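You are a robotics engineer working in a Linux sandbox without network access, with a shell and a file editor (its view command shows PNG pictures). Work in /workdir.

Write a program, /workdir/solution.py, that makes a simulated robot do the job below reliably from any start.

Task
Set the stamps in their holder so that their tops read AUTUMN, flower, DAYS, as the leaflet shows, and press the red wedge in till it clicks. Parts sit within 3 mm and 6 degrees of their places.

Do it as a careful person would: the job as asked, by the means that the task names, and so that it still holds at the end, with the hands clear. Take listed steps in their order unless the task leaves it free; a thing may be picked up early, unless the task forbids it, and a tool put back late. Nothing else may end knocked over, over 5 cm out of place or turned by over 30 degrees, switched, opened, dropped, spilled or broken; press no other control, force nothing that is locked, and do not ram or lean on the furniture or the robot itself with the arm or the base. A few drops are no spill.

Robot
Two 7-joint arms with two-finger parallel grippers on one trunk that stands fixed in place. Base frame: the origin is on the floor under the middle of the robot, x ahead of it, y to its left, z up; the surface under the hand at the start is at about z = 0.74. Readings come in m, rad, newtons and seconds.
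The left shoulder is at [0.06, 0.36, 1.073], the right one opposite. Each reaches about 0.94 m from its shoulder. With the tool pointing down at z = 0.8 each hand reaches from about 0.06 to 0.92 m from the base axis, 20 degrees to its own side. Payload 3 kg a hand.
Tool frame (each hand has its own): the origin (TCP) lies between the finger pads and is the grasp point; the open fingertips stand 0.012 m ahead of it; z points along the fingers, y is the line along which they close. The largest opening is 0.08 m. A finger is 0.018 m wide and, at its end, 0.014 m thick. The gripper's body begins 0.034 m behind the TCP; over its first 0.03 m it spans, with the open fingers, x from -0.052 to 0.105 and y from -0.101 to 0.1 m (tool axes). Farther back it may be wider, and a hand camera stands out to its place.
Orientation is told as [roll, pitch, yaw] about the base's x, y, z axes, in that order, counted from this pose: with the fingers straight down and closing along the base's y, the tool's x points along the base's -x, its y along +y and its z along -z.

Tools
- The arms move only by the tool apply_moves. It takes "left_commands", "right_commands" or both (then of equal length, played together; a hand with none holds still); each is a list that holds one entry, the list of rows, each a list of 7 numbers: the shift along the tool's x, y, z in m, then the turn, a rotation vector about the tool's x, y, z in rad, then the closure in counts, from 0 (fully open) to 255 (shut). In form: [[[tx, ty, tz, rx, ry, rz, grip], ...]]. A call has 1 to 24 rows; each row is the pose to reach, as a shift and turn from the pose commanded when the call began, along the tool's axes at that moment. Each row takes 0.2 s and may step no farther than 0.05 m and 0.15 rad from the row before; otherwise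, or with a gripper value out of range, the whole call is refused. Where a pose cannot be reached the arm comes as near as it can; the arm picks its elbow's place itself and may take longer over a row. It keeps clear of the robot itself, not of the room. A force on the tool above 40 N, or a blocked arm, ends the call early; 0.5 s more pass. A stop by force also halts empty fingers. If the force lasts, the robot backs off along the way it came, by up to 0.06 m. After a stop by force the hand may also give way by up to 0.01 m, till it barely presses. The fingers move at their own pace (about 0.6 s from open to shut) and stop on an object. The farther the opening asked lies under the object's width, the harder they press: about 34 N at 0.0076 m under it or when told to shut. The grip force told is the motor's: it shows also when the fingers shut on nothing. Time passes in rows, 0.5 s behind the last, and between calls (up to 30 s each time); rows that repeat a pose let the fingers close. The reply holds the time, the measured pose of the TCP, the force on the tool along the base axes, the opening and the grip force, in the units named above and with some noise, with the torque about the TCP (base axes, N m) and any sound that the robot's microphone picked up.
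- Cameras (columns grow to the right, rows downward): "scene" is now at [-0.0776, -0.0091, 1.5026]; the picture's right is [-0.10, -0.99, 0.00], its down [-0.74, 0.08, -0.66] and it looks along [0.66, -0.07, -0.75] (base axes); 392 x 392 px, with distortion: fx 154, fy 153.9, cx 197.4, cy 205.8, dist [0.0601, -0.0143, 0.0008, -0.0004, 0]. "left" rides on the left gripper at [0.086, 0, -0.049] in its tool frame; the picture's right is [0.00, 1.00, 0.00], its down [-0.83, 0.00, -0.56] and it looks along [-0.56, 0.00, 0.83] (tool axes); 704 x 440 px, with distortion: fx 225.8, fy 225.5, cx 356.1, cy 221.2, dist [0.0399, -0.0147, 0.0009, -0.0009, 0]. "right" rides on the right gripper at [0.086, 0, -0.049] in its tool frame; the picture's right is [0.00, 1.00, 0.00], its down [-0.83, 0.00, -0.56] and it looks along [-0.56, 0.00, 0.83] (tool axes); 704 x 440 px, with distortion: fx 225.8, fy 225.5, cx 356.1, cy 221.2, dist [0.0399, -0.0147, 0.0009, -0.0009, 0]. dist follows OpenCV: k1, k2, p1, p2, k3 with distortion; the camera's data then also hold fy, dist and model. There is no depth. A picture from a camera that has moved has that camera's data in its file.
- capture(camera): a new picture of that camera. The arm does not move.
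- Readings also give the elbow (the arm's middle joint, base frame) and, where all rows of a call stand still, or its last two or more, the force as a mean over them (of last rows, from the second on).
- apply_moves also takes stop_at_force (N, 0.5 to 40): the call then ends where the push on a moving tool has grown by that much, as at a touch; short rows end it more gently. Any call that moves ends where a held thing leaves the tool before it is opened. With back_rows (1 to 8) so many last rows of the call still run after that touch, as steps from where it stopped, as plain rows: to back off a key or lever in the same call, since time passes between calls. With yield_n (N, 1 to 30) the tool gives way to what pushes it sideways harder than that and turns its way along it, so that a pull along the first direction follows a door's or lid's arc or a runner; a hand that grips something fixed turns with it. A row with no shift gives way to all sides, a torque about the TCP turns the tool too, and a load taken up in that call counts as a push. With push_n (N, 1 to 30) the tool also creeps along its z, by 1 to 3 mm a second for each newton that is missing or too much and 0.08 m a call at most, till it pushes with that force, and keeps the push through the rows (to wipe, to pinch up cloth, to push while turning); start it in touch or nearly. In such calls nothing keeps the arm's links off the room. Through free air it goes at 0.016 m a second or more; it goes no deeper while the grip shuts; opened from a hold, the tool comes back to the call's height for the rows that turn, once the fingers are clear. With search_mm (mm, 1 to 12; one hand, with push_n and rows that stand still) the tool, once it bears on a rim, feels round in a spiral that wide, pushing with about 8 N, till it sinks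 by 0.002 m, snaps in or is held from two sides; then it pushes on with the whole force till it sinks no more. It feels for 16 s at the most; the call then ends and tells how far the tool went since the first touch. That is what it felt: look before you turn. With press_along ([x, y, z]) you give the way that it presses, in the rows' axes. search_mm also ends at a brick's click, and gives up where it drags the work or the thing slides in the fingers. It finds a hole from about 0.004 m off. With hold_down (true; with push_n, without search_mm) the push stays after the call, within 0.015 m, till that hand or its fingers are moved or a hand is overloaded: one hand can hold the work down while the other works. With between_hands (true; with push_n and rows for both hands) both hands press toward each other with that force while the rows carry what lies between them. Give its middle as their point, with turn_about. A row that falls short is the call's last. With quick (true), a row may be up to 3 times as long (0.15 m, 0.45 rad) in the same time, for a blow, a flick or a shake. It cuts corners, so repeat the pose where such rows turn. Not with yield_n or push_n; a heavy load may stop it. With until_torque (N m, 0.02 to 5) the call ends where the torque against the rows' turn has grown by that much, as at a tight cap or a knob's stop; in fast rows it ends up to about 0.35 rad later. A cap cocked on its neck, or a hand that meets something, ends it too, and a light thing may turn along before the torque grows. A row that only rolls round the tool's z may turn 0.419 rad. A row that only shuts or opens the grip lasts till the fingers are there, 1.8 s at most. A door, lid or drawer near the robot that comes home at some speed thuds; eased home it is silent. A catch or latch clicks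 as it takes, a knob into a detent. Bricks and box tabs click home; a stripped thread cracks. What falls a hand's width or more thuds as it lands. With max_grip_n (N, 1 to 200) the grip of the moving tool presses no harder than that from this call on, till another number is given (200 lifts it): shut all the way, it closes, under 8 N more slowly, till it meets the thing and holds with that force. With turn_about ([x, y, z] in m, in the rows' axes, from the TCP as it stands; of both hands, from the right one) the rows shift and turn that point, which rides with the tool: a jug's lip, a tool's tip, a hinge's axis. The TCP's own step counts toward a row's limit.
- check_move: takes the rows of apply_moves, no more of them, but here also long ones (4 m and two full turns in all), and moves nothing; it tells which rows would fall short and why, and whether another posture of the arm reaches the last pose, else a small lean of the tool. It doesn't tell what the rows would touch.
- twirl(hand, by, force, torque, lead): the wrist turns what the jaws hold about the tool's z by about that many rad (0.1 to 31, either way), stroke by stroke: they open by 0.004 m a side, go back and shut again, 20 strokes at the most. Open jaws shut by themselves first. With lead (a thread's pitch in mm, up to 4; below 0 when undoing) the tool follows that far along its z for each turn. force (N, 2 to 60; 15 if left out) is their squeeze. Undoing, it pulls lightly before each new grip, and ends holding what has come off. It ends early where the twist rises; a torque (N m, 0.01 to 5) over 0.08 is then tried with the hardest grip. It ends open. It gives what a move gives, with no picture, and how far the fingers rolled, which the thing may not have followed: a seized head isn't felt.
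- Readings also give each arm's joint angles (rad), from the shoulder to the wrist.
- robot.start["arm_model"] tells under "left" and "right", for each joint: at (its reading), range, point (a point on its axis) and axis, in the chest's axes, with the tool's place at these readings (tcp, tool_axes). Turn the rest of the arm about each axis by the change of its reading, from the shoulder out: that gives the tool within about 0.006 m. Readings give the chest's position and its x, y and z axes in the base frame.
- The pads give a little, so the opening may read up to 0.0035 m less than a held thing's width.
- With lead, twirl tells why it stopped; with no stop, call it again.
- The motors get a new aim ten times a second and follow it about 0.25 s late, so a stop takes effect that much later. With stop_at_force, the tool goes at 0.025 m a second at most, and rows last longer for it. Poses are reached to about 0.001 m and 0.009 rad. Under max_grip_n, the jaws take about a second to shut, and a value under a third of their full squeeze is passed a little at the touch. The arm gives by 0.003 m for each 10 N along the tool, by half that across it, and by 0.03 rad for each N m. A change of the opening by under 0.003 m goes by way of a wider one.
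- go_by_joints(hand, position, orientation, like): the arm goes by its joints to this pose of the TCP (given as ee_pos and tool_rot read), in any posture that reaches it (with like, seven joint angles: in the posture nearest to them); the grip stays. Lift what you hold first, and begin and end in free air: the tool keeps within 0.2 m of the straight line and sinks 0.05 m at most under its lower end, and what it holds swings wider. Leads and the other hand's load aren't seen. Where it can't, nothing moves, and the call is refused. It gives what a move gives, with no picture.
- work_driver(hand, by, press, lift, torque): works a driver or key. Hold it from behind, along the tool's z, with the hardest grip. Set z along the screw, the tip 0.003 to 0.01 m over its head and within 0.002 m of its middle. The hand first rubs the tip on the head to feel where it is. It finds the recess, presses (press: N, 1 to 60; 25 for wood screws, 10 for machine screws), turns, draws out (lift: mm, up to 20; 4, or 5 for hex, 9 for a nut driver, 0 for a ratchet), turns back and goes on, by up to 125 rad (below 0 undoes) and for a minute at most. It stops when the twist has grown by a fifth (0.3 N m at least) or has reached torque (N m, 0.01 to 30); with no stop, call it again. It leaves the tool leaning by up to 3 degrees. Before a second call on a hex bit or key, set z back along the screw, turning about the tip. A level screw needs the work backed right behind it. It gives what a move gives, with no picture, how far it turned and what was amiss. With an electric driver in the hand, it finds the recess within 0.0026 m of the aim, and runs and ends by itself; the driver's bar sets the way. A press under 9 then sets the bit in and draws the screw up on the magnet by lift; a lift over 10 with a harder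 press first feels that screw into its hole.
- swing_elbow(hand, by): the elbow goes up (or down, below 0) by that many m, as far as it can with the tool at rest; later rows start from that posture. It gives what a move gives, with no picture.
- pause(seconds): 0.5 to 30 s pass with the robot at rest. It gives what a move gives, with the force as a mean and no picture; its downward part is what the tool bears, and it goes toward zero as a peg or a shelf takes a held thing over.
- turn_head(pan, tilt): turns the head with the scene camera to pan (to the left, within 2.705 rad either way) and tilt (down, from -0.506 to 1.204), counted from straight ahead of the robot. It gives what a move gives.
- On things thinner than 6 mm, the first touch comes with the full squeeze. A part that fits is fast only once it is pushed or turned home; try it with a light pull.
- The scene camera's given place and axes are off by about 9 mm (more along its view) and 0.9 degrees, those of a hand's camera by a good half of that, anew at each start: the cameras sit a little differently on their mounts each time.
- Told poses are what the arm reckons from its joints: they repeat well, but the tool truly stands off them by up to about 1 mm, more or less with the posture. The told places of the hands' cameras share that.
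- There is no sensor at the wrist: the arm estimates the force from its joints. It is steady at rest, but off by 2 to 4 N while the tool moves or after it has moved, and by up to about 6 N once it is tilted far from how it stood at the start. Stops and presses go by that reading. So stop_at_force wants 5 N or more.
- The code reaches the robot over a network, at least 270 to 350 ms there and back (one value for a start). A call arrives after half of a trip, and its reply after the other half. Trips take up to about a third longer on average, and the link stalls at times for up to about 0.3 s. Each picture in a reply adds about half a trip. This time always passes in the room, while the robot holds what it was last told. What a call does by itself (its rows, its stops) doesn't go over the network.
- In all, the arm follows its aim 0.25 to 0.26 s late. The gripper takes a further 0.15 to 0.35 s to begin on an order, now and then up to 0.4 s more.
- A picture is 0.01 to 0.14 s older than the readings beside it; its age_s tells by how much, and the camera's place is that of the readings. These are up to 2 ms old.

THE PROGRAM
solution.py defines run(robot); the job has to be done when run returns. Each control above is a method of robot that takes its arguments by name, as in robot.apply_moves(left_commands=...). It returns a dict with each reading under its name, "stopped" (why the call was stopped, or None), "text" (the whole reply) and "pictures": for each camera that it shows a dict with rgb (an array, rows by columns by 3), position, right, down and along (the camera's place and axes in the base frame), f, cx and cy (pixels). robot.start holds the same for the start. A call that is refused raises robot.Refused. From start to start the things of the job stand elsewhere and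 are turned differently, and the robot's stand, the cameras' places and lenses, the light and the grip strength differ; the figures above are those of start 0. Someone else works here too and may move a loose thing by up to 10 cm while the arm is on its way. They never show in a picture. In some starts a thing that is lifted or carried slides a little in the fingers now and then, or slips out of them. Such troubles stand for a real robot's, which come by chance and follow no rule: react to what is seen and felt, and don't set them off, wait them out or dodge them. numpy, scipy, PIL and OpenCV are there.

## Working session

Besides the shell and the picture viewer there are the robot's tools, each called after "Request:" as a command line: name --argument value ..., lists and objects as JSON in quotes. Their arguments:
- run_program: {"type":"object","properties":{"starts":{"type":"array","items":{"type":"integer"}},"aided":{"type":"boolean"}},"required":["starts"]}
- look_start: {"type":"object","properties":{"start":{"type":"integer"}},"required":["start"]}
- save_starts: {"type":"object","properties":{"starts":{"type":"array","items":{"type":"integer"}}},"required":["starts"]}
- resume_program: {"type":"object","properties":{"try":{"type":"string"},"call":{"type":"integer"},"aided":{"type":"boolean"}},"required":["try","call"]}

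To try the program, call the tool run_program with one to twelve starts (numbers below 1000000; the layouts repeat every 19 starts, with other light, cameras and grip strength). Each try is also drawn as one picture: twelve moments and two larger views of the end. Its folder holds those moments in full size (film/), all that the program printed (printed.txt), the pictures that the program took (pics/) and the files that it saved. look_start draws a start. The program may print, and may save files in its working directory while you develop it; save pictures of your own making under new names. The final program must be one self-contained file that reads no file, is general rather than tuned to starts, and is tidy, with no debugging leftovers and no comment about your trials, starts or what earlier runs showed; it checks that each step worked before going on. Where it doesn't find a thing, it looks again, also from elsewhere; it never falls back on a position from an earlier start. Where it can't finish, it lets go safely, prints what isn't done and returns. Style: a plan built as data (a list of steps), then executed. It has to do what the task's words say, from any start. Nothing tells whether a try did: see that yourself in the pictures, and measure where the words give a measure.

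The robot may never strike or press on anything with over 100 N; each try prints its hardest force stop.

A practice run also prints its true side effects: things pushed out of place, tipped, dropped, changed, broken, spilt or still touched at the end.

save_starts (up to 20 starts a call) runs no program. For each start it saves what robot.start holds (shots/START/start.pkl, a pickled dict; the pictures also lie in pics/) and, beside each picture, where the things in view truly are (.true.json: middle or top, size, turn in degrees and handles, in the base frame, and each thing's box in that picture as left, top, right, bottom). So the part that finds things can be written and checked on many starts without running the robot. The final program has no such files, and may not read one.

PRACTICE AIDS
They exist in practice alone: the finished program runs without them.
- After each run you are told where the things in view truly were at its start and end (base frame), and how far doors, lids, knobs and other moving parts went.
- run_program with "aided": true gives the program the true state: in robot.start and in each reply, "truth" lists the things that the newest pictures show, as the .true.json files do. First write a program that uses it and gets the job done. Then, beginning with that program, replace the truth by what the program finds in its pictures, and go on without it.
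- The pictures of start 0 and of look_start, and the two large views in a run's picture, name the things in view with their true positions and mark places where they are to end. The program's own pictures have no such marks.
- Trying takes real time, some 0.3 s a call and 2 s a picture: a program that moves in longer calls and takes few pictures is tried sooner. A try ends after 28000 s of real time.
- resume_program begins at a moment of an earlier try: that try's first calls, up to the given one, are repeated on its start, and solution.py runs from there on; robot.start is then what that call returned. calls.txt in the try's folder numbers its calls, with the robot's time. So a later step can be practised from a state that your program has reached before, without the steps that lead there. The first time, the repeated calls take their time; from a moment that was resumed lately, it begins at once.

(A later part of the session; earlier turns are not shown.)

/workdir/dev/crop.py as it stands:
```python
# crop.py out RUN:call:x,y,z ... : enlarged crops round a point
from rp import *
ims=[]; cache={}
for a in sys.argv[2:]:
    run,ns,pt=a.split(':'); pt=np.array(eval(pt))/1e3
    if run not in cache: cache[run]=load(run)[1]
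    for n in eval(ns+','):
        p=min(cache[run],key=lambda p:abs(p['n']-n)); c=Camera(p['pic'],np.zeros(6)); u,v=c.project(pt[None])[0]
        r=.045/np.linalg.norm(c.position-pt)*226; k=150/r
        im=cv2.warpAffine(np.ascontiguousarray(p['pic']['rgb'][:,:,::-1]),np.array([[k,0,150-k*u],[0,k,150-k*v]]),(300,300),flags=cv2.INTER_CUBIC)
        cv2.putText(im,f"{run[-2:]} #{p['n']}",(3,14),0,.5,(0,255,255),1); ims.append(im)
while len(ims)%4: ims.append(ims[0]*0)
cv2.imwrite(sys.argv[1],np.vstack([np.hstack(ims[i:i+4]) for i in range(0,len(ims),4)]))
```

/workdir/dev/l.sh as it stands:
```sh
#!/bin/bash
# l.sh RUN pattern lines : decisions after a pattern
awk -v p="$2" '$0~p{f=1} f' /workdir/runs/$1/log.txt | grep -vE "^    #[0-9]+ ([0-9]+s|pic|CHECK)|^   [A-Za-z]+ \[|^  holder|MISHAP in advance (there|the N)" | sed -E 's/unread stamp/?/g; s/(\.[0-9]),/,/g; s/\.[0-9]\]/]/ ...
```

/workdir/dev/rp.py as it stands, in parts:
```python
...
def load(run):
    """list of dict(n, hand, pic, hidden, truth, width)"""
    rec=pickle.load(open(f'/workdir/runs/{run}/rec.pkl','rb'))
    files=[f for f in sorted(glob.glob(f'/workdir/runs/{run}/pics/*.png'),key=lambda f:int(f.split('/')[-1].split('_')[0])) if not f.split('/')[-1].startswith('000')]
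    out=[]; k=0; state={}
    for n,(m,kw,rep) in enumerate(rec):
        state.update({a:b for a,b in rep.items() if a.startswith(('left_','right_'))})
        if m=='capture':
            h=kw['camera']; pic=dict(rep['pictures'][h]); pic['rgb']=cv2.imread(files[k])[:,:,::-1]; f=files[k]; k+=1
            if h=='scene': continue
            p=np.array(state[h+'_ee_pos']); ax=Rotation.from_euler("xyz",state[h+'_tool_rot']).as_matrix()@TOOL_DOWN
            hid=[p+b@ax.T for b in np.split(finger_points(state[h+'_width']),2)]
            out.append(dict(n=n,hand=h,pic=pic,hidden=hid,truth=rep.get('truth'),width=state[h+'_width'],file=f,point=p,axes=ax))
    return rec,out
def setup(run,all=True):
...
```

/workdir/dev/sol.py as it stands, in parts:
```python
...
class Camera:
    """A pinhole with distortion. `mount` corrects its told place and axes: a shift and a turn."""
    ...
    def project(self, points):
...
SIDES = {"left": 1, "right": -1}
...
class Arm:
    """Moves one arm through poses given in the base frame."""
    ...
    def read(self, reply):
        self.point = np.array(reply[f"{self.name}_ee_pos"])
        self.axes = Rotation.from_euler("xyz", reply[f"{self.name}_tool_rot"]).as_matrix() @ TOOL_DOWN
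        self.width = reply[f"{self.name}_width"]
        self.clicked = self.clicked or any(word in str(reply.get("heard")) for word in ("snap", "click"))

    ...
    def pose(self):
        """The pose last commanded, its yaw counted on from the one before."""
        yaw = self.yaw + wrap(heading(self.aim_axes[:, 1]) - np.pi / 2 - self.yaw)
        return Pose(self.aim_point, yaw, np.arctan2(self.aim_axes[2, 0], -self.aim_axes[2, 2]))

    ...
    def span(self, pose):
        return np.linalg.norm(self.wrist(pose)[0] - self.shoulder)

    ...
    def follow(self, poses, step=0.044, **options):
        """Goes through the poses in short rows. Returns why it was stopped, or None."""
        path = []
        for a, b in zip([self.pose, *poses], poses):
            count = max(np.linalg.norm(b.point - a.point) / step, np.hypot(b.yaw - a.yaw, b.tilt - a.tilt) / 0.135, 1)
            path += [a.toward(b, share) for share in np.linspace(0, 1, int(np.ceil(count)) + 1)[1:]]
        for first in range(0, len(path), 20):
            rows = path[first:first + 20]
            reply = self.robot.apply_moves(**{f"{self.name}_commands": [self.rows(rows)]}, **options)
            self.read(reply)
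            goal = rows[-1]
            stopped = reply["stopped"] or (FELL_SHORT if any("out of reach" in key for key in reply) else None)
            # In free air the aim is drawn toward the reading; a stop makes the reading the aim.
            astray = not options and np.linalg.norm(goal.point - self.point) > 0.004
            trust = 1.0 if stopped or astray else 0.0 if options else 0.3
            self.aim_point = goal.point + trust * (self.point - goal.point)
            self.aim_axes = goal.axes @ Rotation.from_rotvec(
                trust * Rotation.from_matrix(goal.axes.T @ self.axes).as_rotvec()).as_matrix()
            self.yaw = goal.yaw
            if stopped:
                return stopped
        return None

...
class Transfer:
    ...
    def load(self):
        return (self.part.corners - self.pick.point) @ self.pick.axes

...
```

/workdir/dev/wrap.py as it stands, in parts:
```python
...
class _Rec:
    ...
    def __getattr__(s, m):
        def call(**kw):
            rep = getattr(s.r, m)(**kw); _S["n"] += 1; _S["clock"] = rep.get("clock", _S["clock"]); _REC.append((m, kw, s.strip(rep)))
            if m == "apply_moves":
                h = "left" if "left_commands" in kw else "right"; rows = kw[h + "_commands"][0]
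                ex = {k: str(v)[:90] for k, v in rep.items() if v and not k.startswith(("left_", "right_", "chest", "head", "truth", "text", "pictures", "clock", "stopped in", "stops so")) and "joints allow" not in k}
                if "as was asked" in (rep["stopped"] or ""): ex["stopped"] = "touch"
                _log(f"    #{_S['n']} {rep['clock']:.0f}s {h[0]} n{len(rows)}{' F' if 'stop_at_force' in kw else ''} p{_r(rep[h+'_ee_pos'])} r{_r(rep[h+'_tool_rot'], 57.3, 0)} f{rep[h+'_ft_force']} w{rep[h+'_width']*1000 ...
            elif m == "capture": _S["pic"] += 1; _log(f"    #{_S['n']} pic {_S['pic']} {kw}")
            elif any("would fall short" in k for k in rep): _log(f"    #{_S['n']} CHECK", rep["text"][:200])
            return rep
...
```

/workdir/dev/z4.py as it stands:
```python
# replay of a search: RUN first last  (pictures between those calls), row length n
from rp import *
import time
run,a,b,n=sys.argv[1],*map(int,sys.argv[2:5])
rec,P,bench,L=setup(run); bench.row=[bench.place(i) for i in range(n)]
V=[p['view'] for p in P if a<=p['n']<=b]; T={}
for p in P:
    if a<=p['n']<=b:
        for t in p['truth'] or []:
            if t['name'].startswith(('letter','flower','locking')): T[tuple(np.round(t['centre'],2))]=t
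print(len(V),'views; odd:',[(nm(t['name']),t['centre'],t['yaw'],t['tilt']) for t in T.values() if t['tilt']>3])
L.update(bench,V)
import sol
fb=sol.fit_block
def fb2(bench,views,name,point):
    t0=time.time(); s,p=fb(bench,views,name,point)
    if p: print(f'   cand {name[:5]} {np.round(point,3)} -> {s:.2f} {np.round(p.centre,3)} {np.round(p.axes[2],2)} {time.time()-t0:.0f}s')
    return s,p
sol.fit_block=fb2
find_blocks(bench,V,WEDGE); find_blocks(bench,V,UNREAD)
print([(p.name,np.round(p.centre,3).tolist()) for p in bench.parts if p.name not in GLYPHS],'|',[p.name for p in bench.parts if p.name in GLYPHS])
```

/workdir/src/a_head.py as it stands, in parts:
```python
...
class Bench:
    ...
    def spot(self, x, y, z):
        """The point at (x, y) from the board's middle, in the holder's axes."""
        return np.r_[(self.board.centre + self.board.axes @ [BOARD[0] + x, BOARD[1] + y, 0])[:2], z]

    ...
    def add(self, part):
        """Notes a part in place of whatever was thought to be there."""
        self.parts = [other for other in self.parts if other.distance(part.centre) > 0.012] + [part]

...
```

Request:
run_program --starts '[12,13,15,16]' --aided true

```text
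start 12: the program ran to its end; ended at 1534 s after 651 calls; force stops 0; side effects: none; picture: runs/017_start12/film.png
truly, at the start (base frame, m): letter a stamp middle [0.549, 0.291, 0.776], turned -43.0 degrees; letter a stamp middle [0.656, 0.41, 0.776], turned 33.0 degrees; letter d stamp middle [0.758, 0.05, 0.776], turned 79.0 degrees; letter m stamp middle [0.601, 0.048, 0.776], turned 21.0 degrees; letter n stamp middle [0.482, 0.188, 0.776], turned -68.0 degrees; letter s stamp middle [0.787, 0.092, 0.776], turned -123.0 degrees; letter t stamp middle [0.541, 0.088, 0.776], turned 17.0 degrees; letter u stamp middle [0.661, -0.19, 0.776], turned -138.0 degrees; letter u stamp middle [0.647, -0.011, 0.776], turned -90.0 degrees; letter y stamp middle [0.518, -0.169, 0.776], turned 5.0 degrees; flower stamp middle [0.65, 0.171, 0.776], turned 71.0 degrees; locking wedge middle [0.573, -0.036, 0.776], turned 119.0 degrees; letter r stamp middle [0.64, -0.07, 0.776], turned -81.0 degrees; letter o stamp middle [0.53, 0.23, 0.776], turned -104.0 degrees; letter e stamp middle [0.585, 0.34, 0.776], turned -98.0 degrees; stamp project board middle [0.63, 0.08, 0.755], turned -90.0 degrees
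truly, at the end (base frame, m): letter a stamp middle [0.488, -0.038, 0.776], turned -59.0 degrees; letter a stamp middle [0.706, 0.177, 0.78], turned -90.0 degrees; letter d stamp middle [0.758, 0.05, 0.776], turned 79.0 degrees; letter m stamp middle [0.601, 0.048, 0.776], turned 21.0 degrees; letter n stamp middle [0.482, 0.188, 0.776], turned -68.0 degrees; letter s stamp middle [0.787, 0.092, 0.776], turned -123.0 degrees; letter t stamp middle [0.706, 0.141, 0.78], turned -90.0 degrees; letter u stamp middle [0.624, 0.06, 0.767], turned -157.0 degrees; letter u stamp middle [0.705, 0.159, 0.78], turned -90.0 degrees; letter y stamp middle [0.518, -0.169, 0.776], turned 5.0 degrees; flower stamp middle [0.65, 0.171, 0.776], turned 71.0 degrees; locking wedge middle [0.573, -0.036, 0.776], turned 119.0 degrees; letter e stamp middle [0.585, 0.34, 0.776], turned -98.0 degrees; cloth middle [0.624, 0.583, 0.746], its own corners [[0.486, 0.685, 0.743], [0.485, 0.478, 0.745], [0.775, 0.503, 0.741], [0.762, 0.641, 0.741]], 59% lying open; letter o stamp middle [0.53, 0.23, 0.776], turned -104.0 degrees
Trying again: forced drop rowend
Trying again: forced drop row
Trying again: forced drop rowend
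solution.py:827: RuntimeWarning: invalid value encountered in sqrt
  elbow = self.shoulder + ahead * out + np.sqrt(UPPER_ARM ** 2 - ahead ** 2) * (UP - out[2] * out)
Trying again: the arm fell short
Trying again: the arm fell short
Trying again: the arm fell short
Trying again: the arm fell short
Trying again: the arm fell short
Trying again: the arm fell short
Trying again: the arm fell short
Trying again: the arm fell short
Trying again: the arm fell short
Trying again: the arm fell short
Trying again: the arm fell short
Trying again: the arm fell short
Trying again: the arm fell short
Trying again: the arm fell short
Trying again: the arm fell short
Trying again: the arm fell short
Trying again: the arm fell short
Trying again: the arm fell short
Trying again: the arm fell short
Trying again: the arm fell short
Trying again: the arm fell short
Trying again: the arm fell short
Trying again: the arm fell short
Trying again: the arm fell short
Trying again: the arm fell short
Trying again: the arm fell short
Trying again: the arm fell short
Trying again: the arm fell short
Trying again: the arm fell short
Trying again: the arm fell short
Trying again: the arm fell short
Trying again: the arm fell short
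Trying again: the arm fell short
Trying again: the arm fell short
Stopped: the U won't go to its place. Not done: set stamp 4, U; set stamp 5, M; set stamp 6, N; set stamp 7, flower; set stamp 8, D; set stamp 9, A; set stamp 10, Y; set stamp 11, S; check the row; press the wedge in till it clicks; see that the spare stamps stand as before; take the hands clear.

start 13: the program ran to its end; ended at 2678 s after 1315 calls; force stops 0; side effects: none; picture: runs/017_start13/film.png
truly, at the start (base frame, m): letter a stamp middle [0.57, 0.192, 0.776], turned -11.0 degrees; letter a stamp middle [0.524, 0.271, 0.776], turned -26.0 degrees; letter d stamp middle [0.699, 0.317, 0.776], turned -148.0 degrees; letter m stamp middle [0.759, 0.054, 0.776], turned -59.0 degrees; letter n stamp middle [0.705, 0.389, 0.776], turned 78.0 degrees; letter s stamp middle [0.508, 0.04, 0.776], turned -141.0 degrees; letter t stamp middle [0.647, -0.138, 0.776], turned 99.0 degrees; letter u stamp middle [0.51, -0.172, 0.776], turned -95.0 degrees; letter u stamp middle [0.628, 0.143, 0.776], turned -4.0 degrees; letter y stamp middle [0.54, -0.221, 0.776], turned -93.0 degrees; flower stamp middle [0.643, -0.023, 0.776], turned -99.0 degrees; locking wedge middle [0.622, 0.035, 0.776], turned 29.0 degrees; letter e stamp middle [0.585, 0.34, 0.776], turned -98.0 degrees; letter o stamp middle [0.53, 0.23, 0.776], turned -104.0 degrees; letter r stamp middle [0.64, -0.07, 0.776], turned -81.0 degrees; stamp project board middle [0.63, 0.08, 0.755], turned -90.0 degrees
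truly, at the end (base frame, m): letter a stamp middle [0.705, 0.033, 0.78], turned -90.0 degrees; letter a stamp middle [0.705, 0.178, 0.78], turned -90.0 degrees; letter d stamp middle [0.705, 0.052, 0.78], turned -90.0 degrees; letter m stamp middle [0.705, 0.106, 0.78], turned -90.0 degrees; letter n stamp middle [0.705, 0.088, 0.78], turned 90.0 degrees; letter s stamp middle [0.705, -0.004, 0.78], turned -91.0 degrees; letter t stamp middle [0.705, 0.142, 0.78], turned -90.0 degrees; letter u stamp middle [0.704, 0.124, 0.78], turned -90.0 degrees; letter u stamp middle [0.704, 0.16, 0.78], turned -90.0 degrees; letter y stamp middle [0.705, 0.015, 0.78], turned -91.0 degrees; flower stamp middle [0.705, 0.07, 0.78], turned -90.0 degrees; locking wedge middle [0.705, -0.019, 0.783], turned -91.0 degrees; letter e stamp middle [0.585, 0.34, 0.776], turned -98.0 degrees; cloth middle [0.624, 0.583, 0.746], its own corners [[0.486, 0.685, 0.743], [0.485, 0.478, 0.745], [0.775, 0.503, 0.741], [0.761, 0.642, 0.741]], 59% lying open; letter o stamp middle [0.53, 0.23, 0.776], turned -104.0 degrees
Trying again: forced drop rowend
Trying again: forced drop row
Trying again: the unread stamp slipped out of the fingers
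Trying again: forced drop rowend
Trying again: no grip on the unread stamp
Trying again: forced drop spare
Trying again: forced drop rowend
Trying again: forced drop rowend
Trying again: stopped in row 1 (right hand): the held thing left the tool; the commanded pose is now the measured one
Trying again: stopped in row 20 (right hand): the held thing left the tool; the commanded pose is now the measured one
Trying again: forced drop rowend
Trying again: forced drop rowend
The stamps are set and the wedge has clicked.

start 15: the program ran to its end; ended at 1428 s after 651 calls; force stops 0; side effects: none; picture: runs/017_start15/film.png
truly, at the start (base frame, m): letter a stamp middle [0.587, 0.128, 0.776], turned -13.0 degrees; letter a stamp middle [0.521, 0.068, 0.776], turned 34.0 degrees; letter d stamp middle [0.61, -0.053, 0.776], turned -101.0 degrees; letter m stamp middle [0.711, 0.138, 0.776], turned -121.0 degrees; letter n stamp middle [0.557, -0.128, 0.776], turned 60.0 degrees; letter s stamp middle [0.528, -0.076, 0.776], turned -11.0 degrees; letter t stamp middle [0.443, -0.029, 0.758], turned -27.0 degrees; letter u stamp middle [0.667, 0.149, 0.776], turned -19.0 degrees; letter u stamp middle [0.522, -0.252, 0.776], turned 93.0 degrees; letter y stamp middle [0.509, 0.026, 0.776], turned -132.0 degrees; flower stamp middle [0.544, -0.349, 0.776], turned 64.0 degrees; locking wedge middle [0.622, 0.068, 0.776], turned -27.0 degrees; letter e stamp middle [0.585, 0.24, 0.776], turned -98.0 degrees; cloth middle [0.624, 0.483, 0.746], its own corners [[0.486, 0.585, 0.743], [0.485, 0.378, 0.745], [0.775, 0.403, 0.741], [0.761, 0.542, 0.741]], 59% lying open; letter r stamp middle [0.64, -0.17, 0.776], turned -81.0 degrees; letter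 o stamp middle [0.53, 0.13, 0.776], turned -104.0 degrees
truly, at the end (base frame, m): letter a stamp middle [0.486, -0.17, 0.776], turned -60.0 degrees; letter a stamp middle [0.704, 0.078, 0.78], turned -90.0 degrees; letter d stamp middle [0.61, -0.053, 0.776], turned -101.0 degrees; letter m stamp middle [0.648, -0.171, 0.812], turned -94.0 degrees; letter n stamp middle [0.557, -0.128, 0.776], turned 60.0 degrees; letter s stamp middle [0.528, -0.076, 0.776], turned -11.0 degrees; letter t stamp middle [0.704, 0.042, 0.78], turned -90.0 degrees; letter u stamp middle [0.704, 0.06, 0.78], turned -90.0 degrees; letter u stamp middle [0.704, 0.024, 0.78], turned -90.0 degrees; letter y stamp middle [0.509, 0.026, 0.776], turned -132.0 degrees; flower stamp middle [0.544, -0.349, 0.776], turned 64.0 degrees; locking wedge middle [0.622, 0.068, 0.776], turned -27.0 degrees; cloth middle [0.624, 0.483, 0.746], its own corners [[0.486, 0.585, 0.743], [0.485, 0.378, 0.745], [0.775, 0.403, 0.741], [0.761, 0.542, 0.741]], 59% lying open; letter e stamp middle [0.585, 0.24, 0.776], turned -98.0 degrees
Trying again: forced drop rowend
Trying again: forced drop row
Trying again: forced drop rowend
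Trying again: forced drop spare
Trying again: the arm fell short
solution.py:827: RuntimeWarning: invalid value encountered in sqrt
  elbow = self.shoulder + ahead * out + np.sqrt(UPPER_ARM ** 2 - ahead ** 2) * (UP - out[2] * out)
Trying again: the arm fell short
Trying again: the arm fell short
Trying again: the arm fell short
Trying again: the arm fell short
Trying again: the arm fell short
Trying again: the arm fell short
Trying again: the arm fell short
Trying again: the arm fell short
Trying again: the arm fell short
Trying again: the arm fell short
Trying again: the arm fell short
Trying again: the arm fell short
Trying again: the arm fell short
Trying again: the arm fell short
Trying again: the arm fell short
Trying again: the arm fell short
Trying again: the arm fell short
Trying again: the arm fell short
Trying again: the arm fell short
Trying again: the arm fell short
Trying again: the arm fell short
Trying again: the arm fell short
Trying again: the arm fell short
Trying again: the arm fell short
Trying again: the arm fell short
Trying again: the arm fell short
Trying again: the arm fell short
Trying again: the arm fell short
Trying again: the arm fell short
Trying again: the arm fell short
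Trying again: the arm fell short
Stopped: the M won't go to its place. Not done: set stamp 5, M; set stamp 6, N; set stamp 7, flower; set stamp 8, D; set stamp 9, A; set stamp 10, Y; set stamp 11, S; check the row; press the wedge in till it clicks; see that the spare stamps stand as before; take the hands clear.

start 16: the program ran to its end; ended at 2302 s after 1185 calls; force stops 0; side effects: none; picture: runs/017_start16/film.png
truly, at the start (base frame, m): letter a stamp middle [0.636, 0.326, 0.776], turned -102.0 degrees; letter a stamp middle [0.484, 0.117, 0.776], turned -1.0 degrees; letter d stamp middle [0.61, 0.371, 0.776], turned 151.0 degrees; letter m stamp middle [0.759, 0.182, 0.776], turned -37.0 degrees; letter n stamp middle [0.565, 0.109, 0.776], turned -30.0 degrees; letter s stamp middle [0.575, -0.231, 0.776], turned 128.0 degrees; letter t stamp middle [0.674, -0.288, 0.776], turned -95.0 degrees; letter u stamp middle [0.531, -0.22, 0.776], turned 34.0 degrees; letter u stamp middle [0.707, -0.247, 0.776], turned -152.0 degrees; letter y stamp middle [0.56, 0.036, 0.776], turned 143.0 degrees; flower stamp middle [0.6, 0.064, 0.776], turned 121.0 degrees; locking wedge middle [0.775, -0.102, 0.776], turned 70.0 degrees; letter r stamp middle [0.64, -0.12, 0.776], turned -81.0 degrees; letter e stamp middle [0.585, 0.29, 0.776], turned -98.0 degrees; stamp holder middle [0.705, 0.03, 0.768], turned -90.0 degrees; stamp project board middle [0.63, 0.03, 0.755], turned -90.0 degrees
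truly, at the end (base frame, m): letter a stamp middle [0.705, -0.016, 0.78], turned -90.0 degrees; letter a stamp middle [0.705, 0.128, 0.78], turned -90.0 degrees; letter d stamp middle [0.705, 0.002, 0.78], turned -90.0 degrees; letter m stamp middle [0.705, 0.056, 0.78], turned -90.0 degrees; letter n stamp middle [0.705, 0.038, 0.78], turned 90.0 degrees; letter s stamp middle [0.705, -0.053, 0.78], turned -90.0 degrees; letter t stamp middle [0.704, 0.092, 0.78], turned -90.0 degrees; letter u stamp middle [0.704, 0.074, 0.78], turned -90.0 degrees; letter u stamp middle [0.704, 0.11, 0.78], turned -90.0 degrees; letter y stamp middle [0.705, -0.035, 0.78], turned -90.0 degrees; flower stamp middle [0.705, 0.02, 0.78], turned 90.0 degrees; locking wedge middle [0.705, -0.07, 0.783], turned -91.0 degrees; cloth middle [0.624, 0.533, 0.746], its own corners [[0.486, 0.635, 0.743], [0.485, 0.428, 0.745], [0.775, 0.453, 0.741], [0.762, 0.591, 0.741]], 59% lying open; letter e stamp middle [0.585, 0.29, 0.776], turned -98.0 degrees; letter o stamp middle [0.53, 0.18, 0.776], turned -104.0 degrees
Trying again: forced drop rowend
Trying again: forced drop row
Trying again: forced drop rowend
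Trying again: forced drop spare
Trying again: forced drop rowend
Trying again: forced drop rowend
Trying again: forced drop rowend
Trying again: forced drop rowend
The stamps are set and the wedge has clicked.
```

```bash
cd /workdir && for r in 12 15; do n=$(grep -n -m1 "out of reach" runs/017_start$r/log.txt | cut -d: -f1); sed -n "$((n-4)),$((n+16))p" runs/017_start$r/log.txt | cut -c1-250; echo ======; done; grep -h -E "LANDED" runs/017_start*/log.txt | tr '\n' ';'
```

```text
   unread stamp [202.2, -335.6, 751.0] yaw -176 up 0 [true Y err [-315.8, -166.6, -25.0] yaw 5.0 tilt 0]
ADVANCE 3 U t=895
    #433 931s r n20 p[349.6, -498.1, 1000.8] r[-0.0, -0.0, -0.0] f[-0.9, 0.0, 0.2] w79.9 q4,7=2.794,0.248 
    #434 936s l n20 p[218.0, -169.1, 863.8] r[-0.0, 0.0, 3.0] f[-0.9, 1.5, -1.5] w79.5 q4,7=2.19,0.963 
    #435 938s l n5 p[206.0, -237.2, 849.9] r[0.0, 0.0, 3.0] f[1.0, 0.1, 0.2] w79.5 q4,7=1.963,1.192 {'left hand out of reach, approached as far as the arm can': 'row 3 (row 3: the arm would meet the other arm; short by 0.033 m and 0.0 rad)'}
    #436 939s l n1 p[205.7, -237.8, 890.2] r[-0.0, 0.0, 3.0] f[0.4, 0.0, -1.0] w79.5 q4,7=1.96,1.175 
    #437 940s l n1 p[205.9, -237.8, 930.2] r[-0.0, 0.0, 3.0] f[1.5, 1.6, -0.6] w79.5 q4,7=1.946,1.148 
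    #438 941s l n1 p[205.6, -238.0, 969.8] r[-0.0, 0.0, 3.0] f[1.0, 0.9, -0.5] w79.5 q4,7=1.92,1.157 
    #439 942s l n1 p[206.0, -237.4, 1009.7] r[0.0, 0.0, 3.0] f[-0.4, 1.0, 0.4] w79.5 q4,7=1.881,1.187 
  MISHAP in inspect the arm fell short
  MISHAP in advance the arm fell short
ADVANCE 3 U t=947
    #441 953s l n20 p[220.1, -169.9, 866.2] r[-0.0, 0.0, 3.0] f[-0.2, 1.5, 0.4] w79.5 q4,7=2.122,0.635 
    #442 956s l n5 p[206.3, -237.2, 851.5] r[0.0, 0.0, 3.0] f[0.0, 1.7, 0.2] w79.5 q4,7=1.963,1.197 {'left hand out of reach, approached as far as the arm can': 'row 3 (row 3: the arm would meet the other arm; short by 0.035 m and 0.0 rad)'}
    #443 957s l n1 p[206.8, -236.8, 891.8] r[0.0, 0.0, 3.0] f[0.3, -0.8, -0.7] w79.5 q4,7=1.962,1.164 
    #444 958s l n1 p[206.3, -236.7, 931.8] r[0.0, 0.0, 3.0] f[1.0, 0.4, -1.4] w79.5 q4,7=1.946,1.143 
    #445 959s l n1 p[206.0, -236.8, 971.6] r[0.0, 0.0, 3.0] f[-0.5, -1.0, -0.1] w79.5 q4,7=1.92,1.154 
  MISHAP in inspect the arm fell short
  MISHAP in advance the arm fell short
ADVANCE 3 U t=964
    #447 970s l n20 p[216.8, -167.5, 862.6] r[1.0, -0.0, 3.0] f[1.1, 1.5, -0.6] w79.5 q4,7=2.129,0.639 
======
ADVANCE 4 M t=1065
    #497 1100s r n20 p[349.3, -500.5, 999.7] r[0.0, 0.0, 0.0] f[-0.7, 2.4, 1.2] w80.0 q4,7=2.768,0.344 
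    #498 1104s l n12 p[343.0, 358.8, 829.7] r[0.0, -0.0, 89.0] f[1.6, 0.6, -2.6] w79.7 q4,7=3.032,2.068 
    #499 pic 156 {'camera': 'left'}
    #500 1105s l n12 p[340.4, 357.0, 829.8] r[0.0, -0.0, 85.0] f[0.5, 0.4, -2.5] w79.7 q4,7=3.032,2.037 {'left hand out of reach, approached as far as the arm can': "row 1 (row 1: the arm would meet the robot's body; short by 0.001 m and 0.052 rad)"}
    #501 1106s l n1 p[340.5, 356.9, 829.9] r[0.0, 0.0, 85.0] f[0.4, 0.3, -2.0] w79.7 q4,7=3.032,2.037 {'left hand out of reach, approached as far as the arm can': "row 1 (row 1: the arm would meet the robot's body; short by 0.04 m and 0.0 rad)"}
    #502 1108s l n1 p[340.5, 357.0, 829.8] r[0.0, 0.0, 85.0] f[0.4, 0.0, -2.2] w79.7 q4,7=3.032,2.037 {'left hand out of reach, approached as far as the arm can': "row 1 (row 1: the arm would meet the robot's body; short by 0.04 m and 0.0 rad)"}
    #503 1108s l n1 p[340.5, 356.9, 829.8] r[0.0, 0.0, 85.0] f[0.4, 0.1, -2.1] w79.7 q4,7=3.032,2.037 {'left hand out of reach, approached as far as the arm can': "row 1 (row 1: the arm would meet the robot's body; short by 0.04 m and 0.0 rad)"}
    #504 1110s l n1 p[340.5, 357.0, 829.8] r[0.0, 0.0, 85.0] f[0.4, 0.4, -2.1] w79.7 q4,7=3.032,2.037 {'left hand out of reach, approached as far as the arm can': "row 1 (row 1: the arm would meet the robot's body; short by 0.04 m and 0.0 rad)"}
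    #505 1111s l n1 p[340.5, 357.0, 829.8] r[0.0, 0.0, 85.0] f[0.4, 0.5, -2.0] w79.7 q4,7=3.032,2.037 {'left hand out of reach, approached as far as the arm can': "row 1 (row 1: the arm would meet the robot's body; short by 0.04 m and 0.0 rad)"}
    #506 1112s l n1 p[340.5, 357.0, 829.8] r[0.0, 0.0, 85.0] f[0.5, 0.7, -2.3] w79.7 q4,7=3.032,2.037 {'left hand out of reach, approached as far as the arm can': "row 1 (row 1: the arm would meet the robot's body; short by 0.04 m and 0.0 rad)"}
    #507 1113s l n1 p[340.5, 357.0, 829.8] r[0.0, 0.0, 85.0] f[0.4, 0.6, -2.2] w79.7 q4,7=3.032,2.037 {'left hand out of reach, approached as far as the arm can': "row 1 (row 1: the arm would meet the robot's body; short by 0.04 m and 0.0 rad)"}
    #508 1114s l n1 p[340.5, 357.0, 829.8] r[0.0, 0.0, 85.0] f[0.6, 0.7, -2.1] w79.7 q4,7=3.032,2.037 {'left hand out of reach, approached as far as the arm can': "row 1 (row 1: the arm would meet the robot's body; short by 0.04 m and 0.0 rad)"}
  MISHAP in inspect the arm fell short
  MISHAP in advance the arm fell short
ADVANCE 4 M t=1119
    #510 1122s l n12 p[341.3, 358.5, 830.5] r[-0.0, -0.0, 89.0] f[0.7, -0.7, 1.5] w79.7 q4,7=3.026,0.953 
    #511 pic 157 {'camera': 'left'}
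    #512 1126s l n12 p[326.0, 334.3, 830.1] r[-0.0, -0.0, -2.0] f[-1.0, 0.4, -2.1] w79.7 q4,7=3.032,-0.689 
    #513 pic 158 {'camera': 'left'}
    #514 1130s l n12 p[341.5, 348.4, 830.5] r[0.0, -0.0, -92.0] f[-2.0, -0.1, -2.9] w79.7 q4,7=3.033,-2.091 
======
  LANDED [10.8, 2.9, 5.0] -90.0 34;  LANDED [17.8, -0.3, 0.0] 0.0 90;  LANDED [-35.2, -0.8, 0.0] -90.0 0;  LANDED [1.2, -75.2, -11.0] -90.0 90;  LANDED [-13.8, -51.4, -11.0] -57.0 90;  LANDED [29.3, -0.5, 0.0] -180.0 90;  LANDED [-99.8, -107.3, -4.0] 134.0 180;  LANDED [17.3, 76.0, -13.0] -104.0 90;  LANDED [27.3, 57.9, -11.0] -153.0 90;  LANDED [-14.7, 66.5, -13.0] 54.0 90;  LANDED [-2.2, -41.7, -14.0] 98.0 90;  LANDED [17.9, -58.0, -11.0] -34.0 90;  LANDED [13.8, -35.1, -13.0] -47.0 90;  LANDED [19.7, -3.2, 0.0] 0.0 52;  LANDED [177.9, -55.7, 32.0] -94.0 0;  LANDED [2.2, 2.6, 5.0] -90.0 34;  LANDED [39.2, 0.1, -6.0] 0.0 90;  LANDED [-35.8, -1.0, 0.0] -90.0 0;  LANDED [214.5, -71.0, -11.0] 13.0 90;  LANDED [22.2, -0.1, -6.0] 0.0 90;  LANDED [24.2, -2.2, 0.0] 180.0 90;  LANDED [31.9, 79.8, -13.0] 140.0 90;  LANDED [-27.3, 44.5, -19.0] 68.0 90;
```

```bash
cd /workdir && cat > dev/z6.py <<'E'
# top views from the scene camera, in the board's frame
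from rp import *
ims=[]
for run in ('017_start12','013_start57','013_start60','013_start75'):
    rec,P,bench,L=setup(run,all=False); mid=bench.spot(0,0,0)
    p=dict(rec[0][2]['pictures']['scene']); rgb=cv2.imread(f'runs/{run}/pics/000_scene.png'); c=Camera(p,np.zeros(6))
    x,y=np.meshgrid(np.arange(.5,-.6,-.004),np.arange(.9,-.9,-.003),indexing='ij')
    px=c.project(np.stack([mid[0]+x,mid[1]+y,0*x+.74],-1)).astype(np.float32)
    im=cv2.remap(rgb,px,None,cv2.INTER_LINEAR)
    for k in np.arange(-.5,.5,.1): r=int((.5-k)/.004); cv2.line(im,(0,r),(30,r),(0,255,255)); cv2.putText(im,f'{k:.1f}',(32,r),0,.35,(0,255,255))
    for k in np.arange(-.8,.9,.2): r=int((.9-k)/.003); cv2.line(im,(r,0),(r,20),(0,255,255)); cv2.putText(im,f'{k:.1f}',(r,30),0,.35,(0,255,255))
    cv2.putText(im,str(mid.round(2)),(250,265),0,.5,(0,255,255)); ims.append(im)
cv2.imwrite('/tmp/c.png',np.vstack([np.hstack(ims[:2]),np.hstack(ims[2:])]))
E
python3 dev/z6.py & awk '/^ADVANCE/{a=$2} / pic /{p=$1; if(!f)f=$1} /^STOCK/{printf "%s:%s-%s ",a,f,p} /^(ADVANCE|STOCK)/{f=""}' runs/017_start12/log.txt; wait
```

```text
:#3-#27 0:#49-#73 2:#155-#179 3:#343-#368 3:#377-#401 3:#405-#432 
```

View /tmp/c.png

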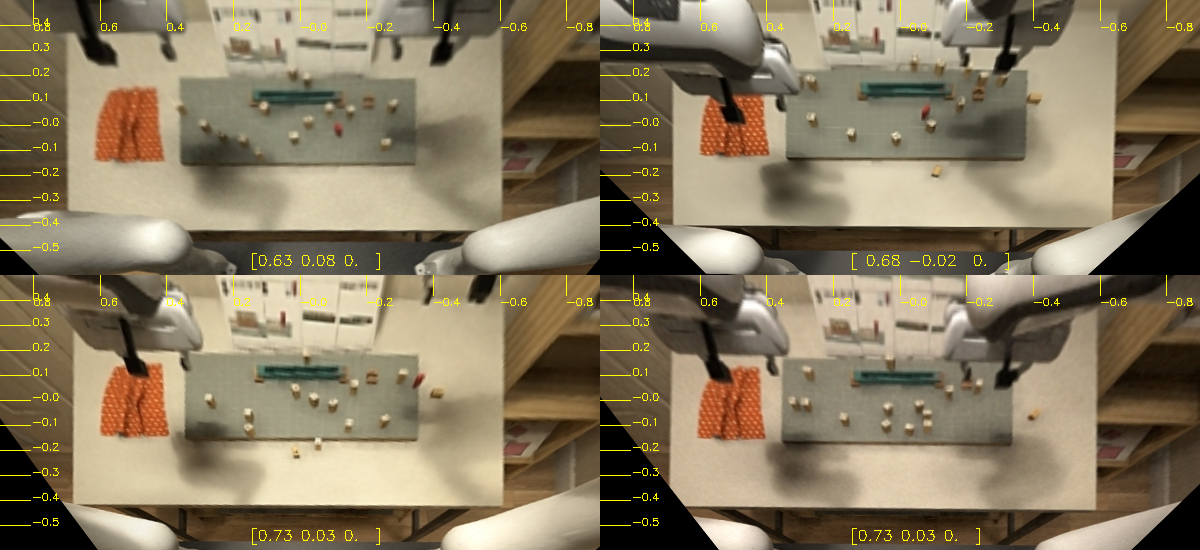

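```bash
cd /workdir && (python3 dev/z4.py 017_start12 343 368 3 2>&1 | cut -c1-300 > /tmp/a.txt) & cd /workdir; python3 dev/crop.py /tmp/c.png 017_start12:347,349,353,360:624,60,767 017_start15:499,511,513,513:335,350,750; wait; cat /tmp/a.txt; grep -E "^   unread|inspected" runs/017_start12/log.txt | tail -5 | cut -c1-250;  grep -E "^   unread|inspected" runs/017_start15/log.txt | tail -4 | cut -c1-250
```

```text
12 views; odd: [('U', [0.624, 0.06, 0.767], -157.0, 90)]
   cand wedge [ 0.571 -0.034  0.768] -> 0.54 [ 0.573 -0.036  0.776] [0. 0. 1.] 1s
   cand wedge [0.619 0.044 0.768] -> 0.09 [0.609 0.049 0.769] [-0.  1.  0.] 3s
   cand wedge [0.694 0.005 0.789] -> 0.32 [ 0.697 -0.008  0.784] [-0.39 -0.21  0.89] 4s
   cand wedge [ 0.7   -0.046  0.789] -> 0.11 [ 0.7   -0.051  0.79 ] [-0.  1.  0.] 3s
   cand unrea [ 0.709 -0.025  0.768] -> 0.29 [ 0.704 -0.015  0.777] [-0.41  0.13  0.9 ] 7s
   cand unrea [ 0.694 -0.016  0.789] -> 0.29 [0.704 0.001 0.777] [-0.41  0.91 -0.02] 7s
   cand unrea [0.694 0.002 0.789] -> 0.37 [ 0.704 -0.015  0.777] [-0.41  0.14  0.9 ] 4s
   cand unrea [0.694 0.098 0.789] -> 0.19 [0.704 0.085 0.776] [-0.41  0.91 -0.11] 3s
   cand unrea [ 0.7   -0.046  0.789] -> 0.26 [ 0.692 -0.054  0.779] [-0.  1.  0.] 6s
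   cand unrea [0.688 0.161 0.808] -> 0.47 [0.701 0.167 0.79 ] [-0.  1.  0.] 6s
[('wedge', [0.573, -0.036, 0.776]), ('unread stamp', [0.704, -0.015, 0.777])] | ['flower', 'A', 'N', 'M', 'E', 'S', 'O', 'R', 'D', 'Y']
  inspected unread stamp [369.4, 261.5, 749.3] yaw 90 up 0 [true T err [0.4, 0.5, 0.3] yaw -90.0 tilt 90] -> unread stamp [369.8, 259.1, 749.0] yaw -91 up 0 [true T err [0.8, -1.9, 0.0] yaw -90.0 tilt 90][1.0, 0.0, -0.0]
  inspected unread stamp [488.9, 111.1, 767.0] yaw -120 up 0 [true T err [-0.1, -1.9, 0.0] yaw -120.0 tilt 90] -> unread stamp [489.3, 110.9, 767.0] yaw -118 up 0 [true T err [0.3, -2.1, 0.0] yaw -120.0 tilt 90][1.0, 0.0, -0.0]
   unread stamp [704.0, -15.2, 777.5] yaw -179 up 1 [true R err [64.0, 54.8, 1.5] yaw -81.0 tilt 0]
  inspected unread stamp [704.0, -15.2, 777.5] yaw -179 up 1 [true R err [64.0, 54.8, 1.5] yaw -81.0 tilt 0] -> PHANTOM
   unread stamp [202.2, -335.6, 751.0] yaw -176 up 0 [true Y err [-315.8, -166.6, -25.0] yaw 5.0 tilt 0]
   unread stamp [340.6, 333.7, 751.0] yaw 88 up 0 [true A err [-0.4, 0.7, 0.0] yaw -91.0 tilt 90]
   unread stamp [202.6, -434.5, 751.0] yaw 176 up 0 [true flower err [-341.4, -85.5, -25.0] yaw 64.0 tilt 0]
   unread stamp [201.6, 383.3, 751.0] yaw -174 up 0 [true A err [-139.4, 50.3, 0.0] yaw -91.0 tilt 90]
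  inspected unread stamp [340.6, 333.7, 751.0] yaw 88 up 0 [true A err [-0.4, 0.7, 0.0] yaw -91.0 tilt 90] -> unread stamp [341.2, 334.3, 751.0] yaw 89 up 0 [true A err [0.2, 1.3, 0.0] yaw -91.0 tilt 90][-0.0, 1.0, 0.0]
```

View /tmp/c.png

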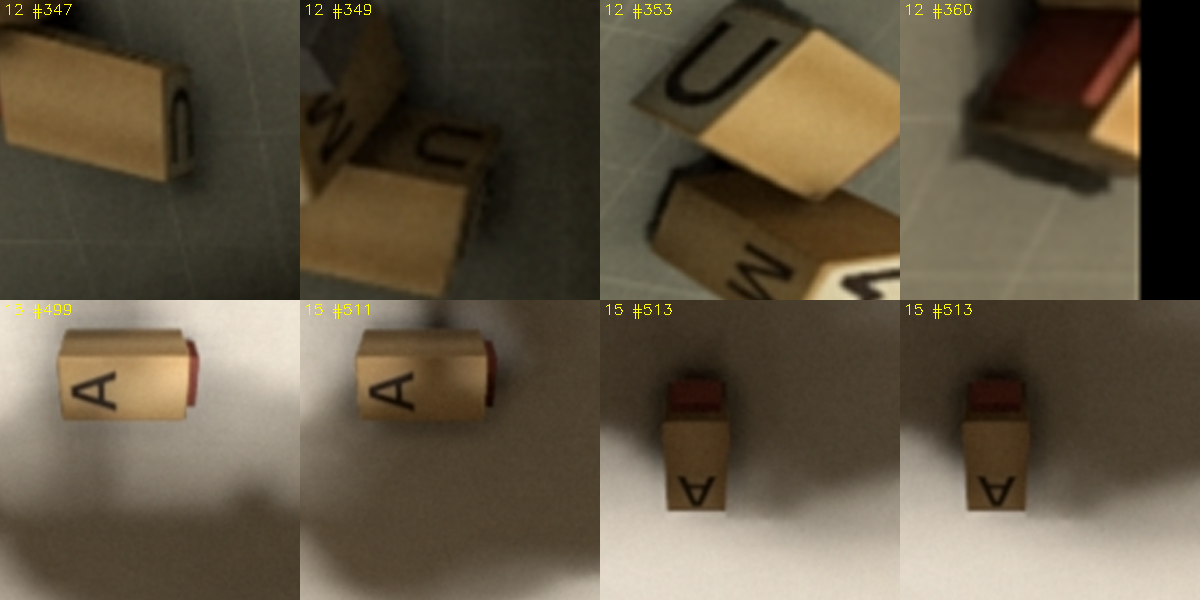

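```bash
cd /workdir && cat > dev/z7.py <<'E'
from u4 import *
arms={n:Arm(Fake,n) for n in SIDES}; R=[]; bad=[]
for f in sorted(glob.glob('/workdir/runs/01[2-7]_start*/rec.pkl')):
    for m,kw,rep in pickle.load(open(f,'rb')):
        if m=='apply_moves':
            h='left' if 'left_commands' in kw else 'right'; a=arms[h]; a.read(rep); a.aim_point,a.aim_axes=a.point,a.axes
            with np.errstate(all='ignore'): s=a.span(a.pose)
            R.append((s,rep[h+'_joint angles'][3]))
            for k,v in rep.items():
                if 'out of reach' in k: bad.append((h[0],round(s,2),*np.round(a.point,2),round(np.degrees(a.pose.tilt)),str(v).split(': ')[1].split(';')[0][:40]))
R=np.array(R)
for lo in np.arange(.16,.34,.02):
    k=(R[:,0]>lo)&(R[:,0]<lo+.02)
    if k.any(): print(f'{lo:.2f}',k.sum(),np.round(np.percentile(R[k,1],[0,50,100]),2))
for b,c in Counter(bad).most_common(14): print(c,*b)
E
python3 dev/z7.py; dev/l.sh 017_start15 "ADVANCE 0" 14 200
```

```text
0.16 23 [3.03 3.03 3.04]
0.18 44 [2.99 3.02 3.03]
0.20 33 [2.93 2.94 3.02]
0.24 11 [2.84 2.87 2.95]
0.26 909 [2.74 2.82 2.88]
0.28 28 [2.72 2.76 2.83]
0.30 1 [2.73 2.73 2.73]
0.32 7 [2.64 2.67 2.72]
30 l 0.53 0.21 -0.24 0.85 0 the arm would meet the other arm
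21 l 0.17 0.29 0.46 0.93 0 joint 2, 4 at its end (1 is at the shoul
9 l 0.2 0.34 0.36 0.83 0 the arm would meet the robot's body
9 l 0.18 0.3 0.46 0.94 0 the arm would meet the robot's body
2 l 0.53 0.2 -0.24 0.85 0 the arm would meet the other arm
1 r 0.67 0.76 -0.03 0.8 -10 joint 1, 2 at its end (1 is at the shoul
1 r 0.67 0.75 -0.07 0.8 0 joint 1, 2 at its end (1 is at the shoul
1 r 0.58 0.57 0.07 0.83 0 joint 1 at its end (1 is at the shoulder
1 r 0.59 0.57 0.07 0.96 0 joint 1 at its end (1 is at the shoulder
1 r 0.59 0.57 0.07 0.99 0 joint 1 at its end (1 is at the shoulder
1 r 0.66 0.73 -0.05 0.92 1 joint 1 at its end (1 is at the shoulder
1 r 0.66 0.73 -0.05 0.93 1 joint 1 at its end (1 is at the shoulder
1 r 0.66 0.73 -0.05 0.95 1 joint 1 at its end (1 is at the shoulder
1 r 0.66 0.74 -0.05 0.96 1 joint 1 at its end (1 is at the shoulder
A 0 A t=45
  choose A [587, 128, 776] yaw -13 up 1 [true A err [0, 0, 0] yaw -13.0 tilt 0] -> SLOT left pick [588, 128, 792] -13/0 put [706, 77, 796] -90/0 w0.022 c 3.0
  choose A [586, 128, 776] yaw -13 up 1 [true A err [-0, 0, 0] yaw -13.0 tilt 0] -> SLOT left pick [587, 128, 792] -13/0 put [706, 77, 796] -90/0 w0.022 c 2.5
  FORCED DROP rowend A [708, 70, 780]
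  LANDED [17, -58, -11] -34.0 90
  MISHAP in advance forced drop rowend
A 0 A t=96
STOCK holder [705, -18, 768] yaw -90 up 1 [true holder err [0, 1, 0] yaw -90.0 tilt 0]
   ? [648, 62, 769] yaw 146 up 0 [true A err [0, 1, 0] yaw -34.0 tilt 90]
A 0 A t=142
  choose A [520, 68, 776] yaw 34 up 1 [true A err [-0, 0, 0] yaw 34.0 tilt 0] -> SLOT left pick [521, 69, 792] 34/0 put [706, 77, 796] -90/0 w0.022 c 3.4
  choose A [520, 69, 776] yaw 34 up 1 [true A err [-0, 1, 0] yaw 34.0 tilt 0] -> SLOT left pick [521, 69, 792] 34/0 put [706, 77, 796] -90/0 w0.022 c 2.8
  seated 0: A [705, 79, 780] yaw -90 up 1 [true A err [-0, 2, 0] yaw -90.0 tilt 0]
A 1 U t=209
```

```bash
cd /workdir && grep -E "choose|MISHAP in adv|lost" runs/017_start15/log.txt | grep -E "true A|MISHAP|lost" | sed -E 's/unread stamp/?/g; s/(\.[0-9]),/,/g; s/\.[0-9]\]/]/g' | cut -c1-200 | head -16; python3 - <<'E'
import pickle,numpy as np
rec=pickle.load(open('/workdir/runs/017_start15/rec.pkl','rb')); seen=set()
for n,(m,kw,rep) in enumerate(rec):
    for t in rep.get('truth') or []:
        if t['name'] in('letter a stamp','letter t stamp'):
            k=(t['name'][7],tuple(np.round(t['centre'],2).tolist()),t['tilt'])
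            if k not in seen and t['centre'][2]<.79: seen.add(k); print(n,round(rep.get('clock',0)),*k,end='; ')
E
```

```text
  choose A [587, 128, 776] yaw -13 up 1 [true A err [0, 0, 0] yaw -13.0 tilt 0] -> SLOT left pick [588, 128, 792] -13/0 put [706, 77, 796] -90/0 w0.022 cost 3.0
  choose A [586, 128, 776] yaw -13 up 1 [true A err [-0, 0, 0] yaw -13.0 tilt 0] -> SLOT left pick [587, 128, 792] -13/0 put [706, 77, 796] -90/0 w0.022 cost 2.5
  MISHAP in advance forced drop rowend
  choose A [520, 68, 776] yaw 34 up 1 [true A err [-0, 0, 0] yaw 34.0 tilt 0] -> SLOT left pick [521, 69, 792] 34/0 put [706, 77, 796] -90/0 w0.022 cost 3.4
  choose A [520, 69, 776] yaw 34 up 1 [true A err [-0, 1, 0] yaw 34.0 tilt 0] -> SLOT left pick [521, 69, 792] 34/0 put [706, 77, 796] -90/0 w0.022 cost 2.8
  MISHAP in advance forced drop row
  choose ? [646, 62, 769] yaw 143 up 0 [true A err [-1, 1, 0] yaw -34.0 tilt 90] -> spot right pick [643, 64, 777] 143/0 put [369, 256, 759] 90/-0 w0.036 cost 2.4
  choose ? [646, 62, 769] yaw 143 up 0 [true A err [-1, 1, 0] yaw -34.0 tilt 90] -> spot right pick [643, 64, 777] 143/0 put [369, 256, 759] 90/-0 w0.036 cost 2.4
  MISHAP in advance forced drop rowend
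  MISHAP in advance forced drop spare
  lost R [639, -168, 776] yaw -81 up 1 [true R err [-0, 1, 0] yaw -81.0 tilt 0]
  choose ? [370, 253, 751] yaw 90 up 0 [true A err [0, 0, 0] yaw -91.0 tilt 90] -> spot left pick [383, 253, 758] 0/35 put [484, -170, 791] 30/-45 w0.018 cost 4.7
  lost ? [370, 253, 751] yaw 90 up 0 [true A err [29, -79, 0] yaw -91.0 tilt 90]
  MISHAP in advance the arm fell short
  choose ? [341, 334, 751] yaw 89 up 0 [true A err [0, 1, 0] yaw -91.0 tilt 90] -> spot left pick [354, 334, 758] -1/40 put [483, -171, 790] 30/-45 w0.018 cost 3.9
  choose ? [341, 334, 751] yaw 89 up 0 [true A err [0, 1, 0] yaw -91.0 tilt 90] -> spot left pick [354, 334, 758] -1/40 put [483, -171, 790] 30/-45 w0.018 cost 3.6
0 0 a (0.59, 0.13, 0.78) 0; 0 0 a (0.52, 0.07, 0.78) 0; 0 0 t (0.44, -0.03, 0.76) 0; 39 86 a (0.59, 0.13, 0.78) 1; 41 92 a (0.65, 0.06, 0.77) 90; 89 205 a (0.71, 0.07, 0.78) 0; 90 206 a (0.7, 0.08, 0.78) 1; 91 208 a (0.71, 0.08, 0.78) 0; 108 233 a (0.71, 0.08, 0.78) 1; 121 250 t (0.44, -0.03, 0.76) 1; 123 255 t (0.67, 0.05, 0.78) 47; 124 256 t (0.67, 0.03, 0.77) 90; 174 378 t (0.49, 0.25, 0.77) 89; 175 379 t (0.49, 0.25, 0.77) 90; 193 412 a (0.65, 0.06, 0.77) 89; 196 420 a (0.37, 0.25, 0.75) 89; 197 422 a (0.37, 0.25, 0.75) 90; 222 474 t (0.49, -0.17, 0.78) 5; 223 476 t (0.49, -0.17, 0.78) 0; 239 499 t (0.7, 0.04, 0.78) 0; 240 501 t (0.7, 0.04, 0.78) 1; 322 674 a (0.7, 0.08, 0.78) 0; 437 937 a (0.34, 0.33, 0.75) 90; 532 1167 a (0.49, -0.17, 0.78) 5; 533 1169 a (0.49, -0.17, 0.78) 0; 
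```

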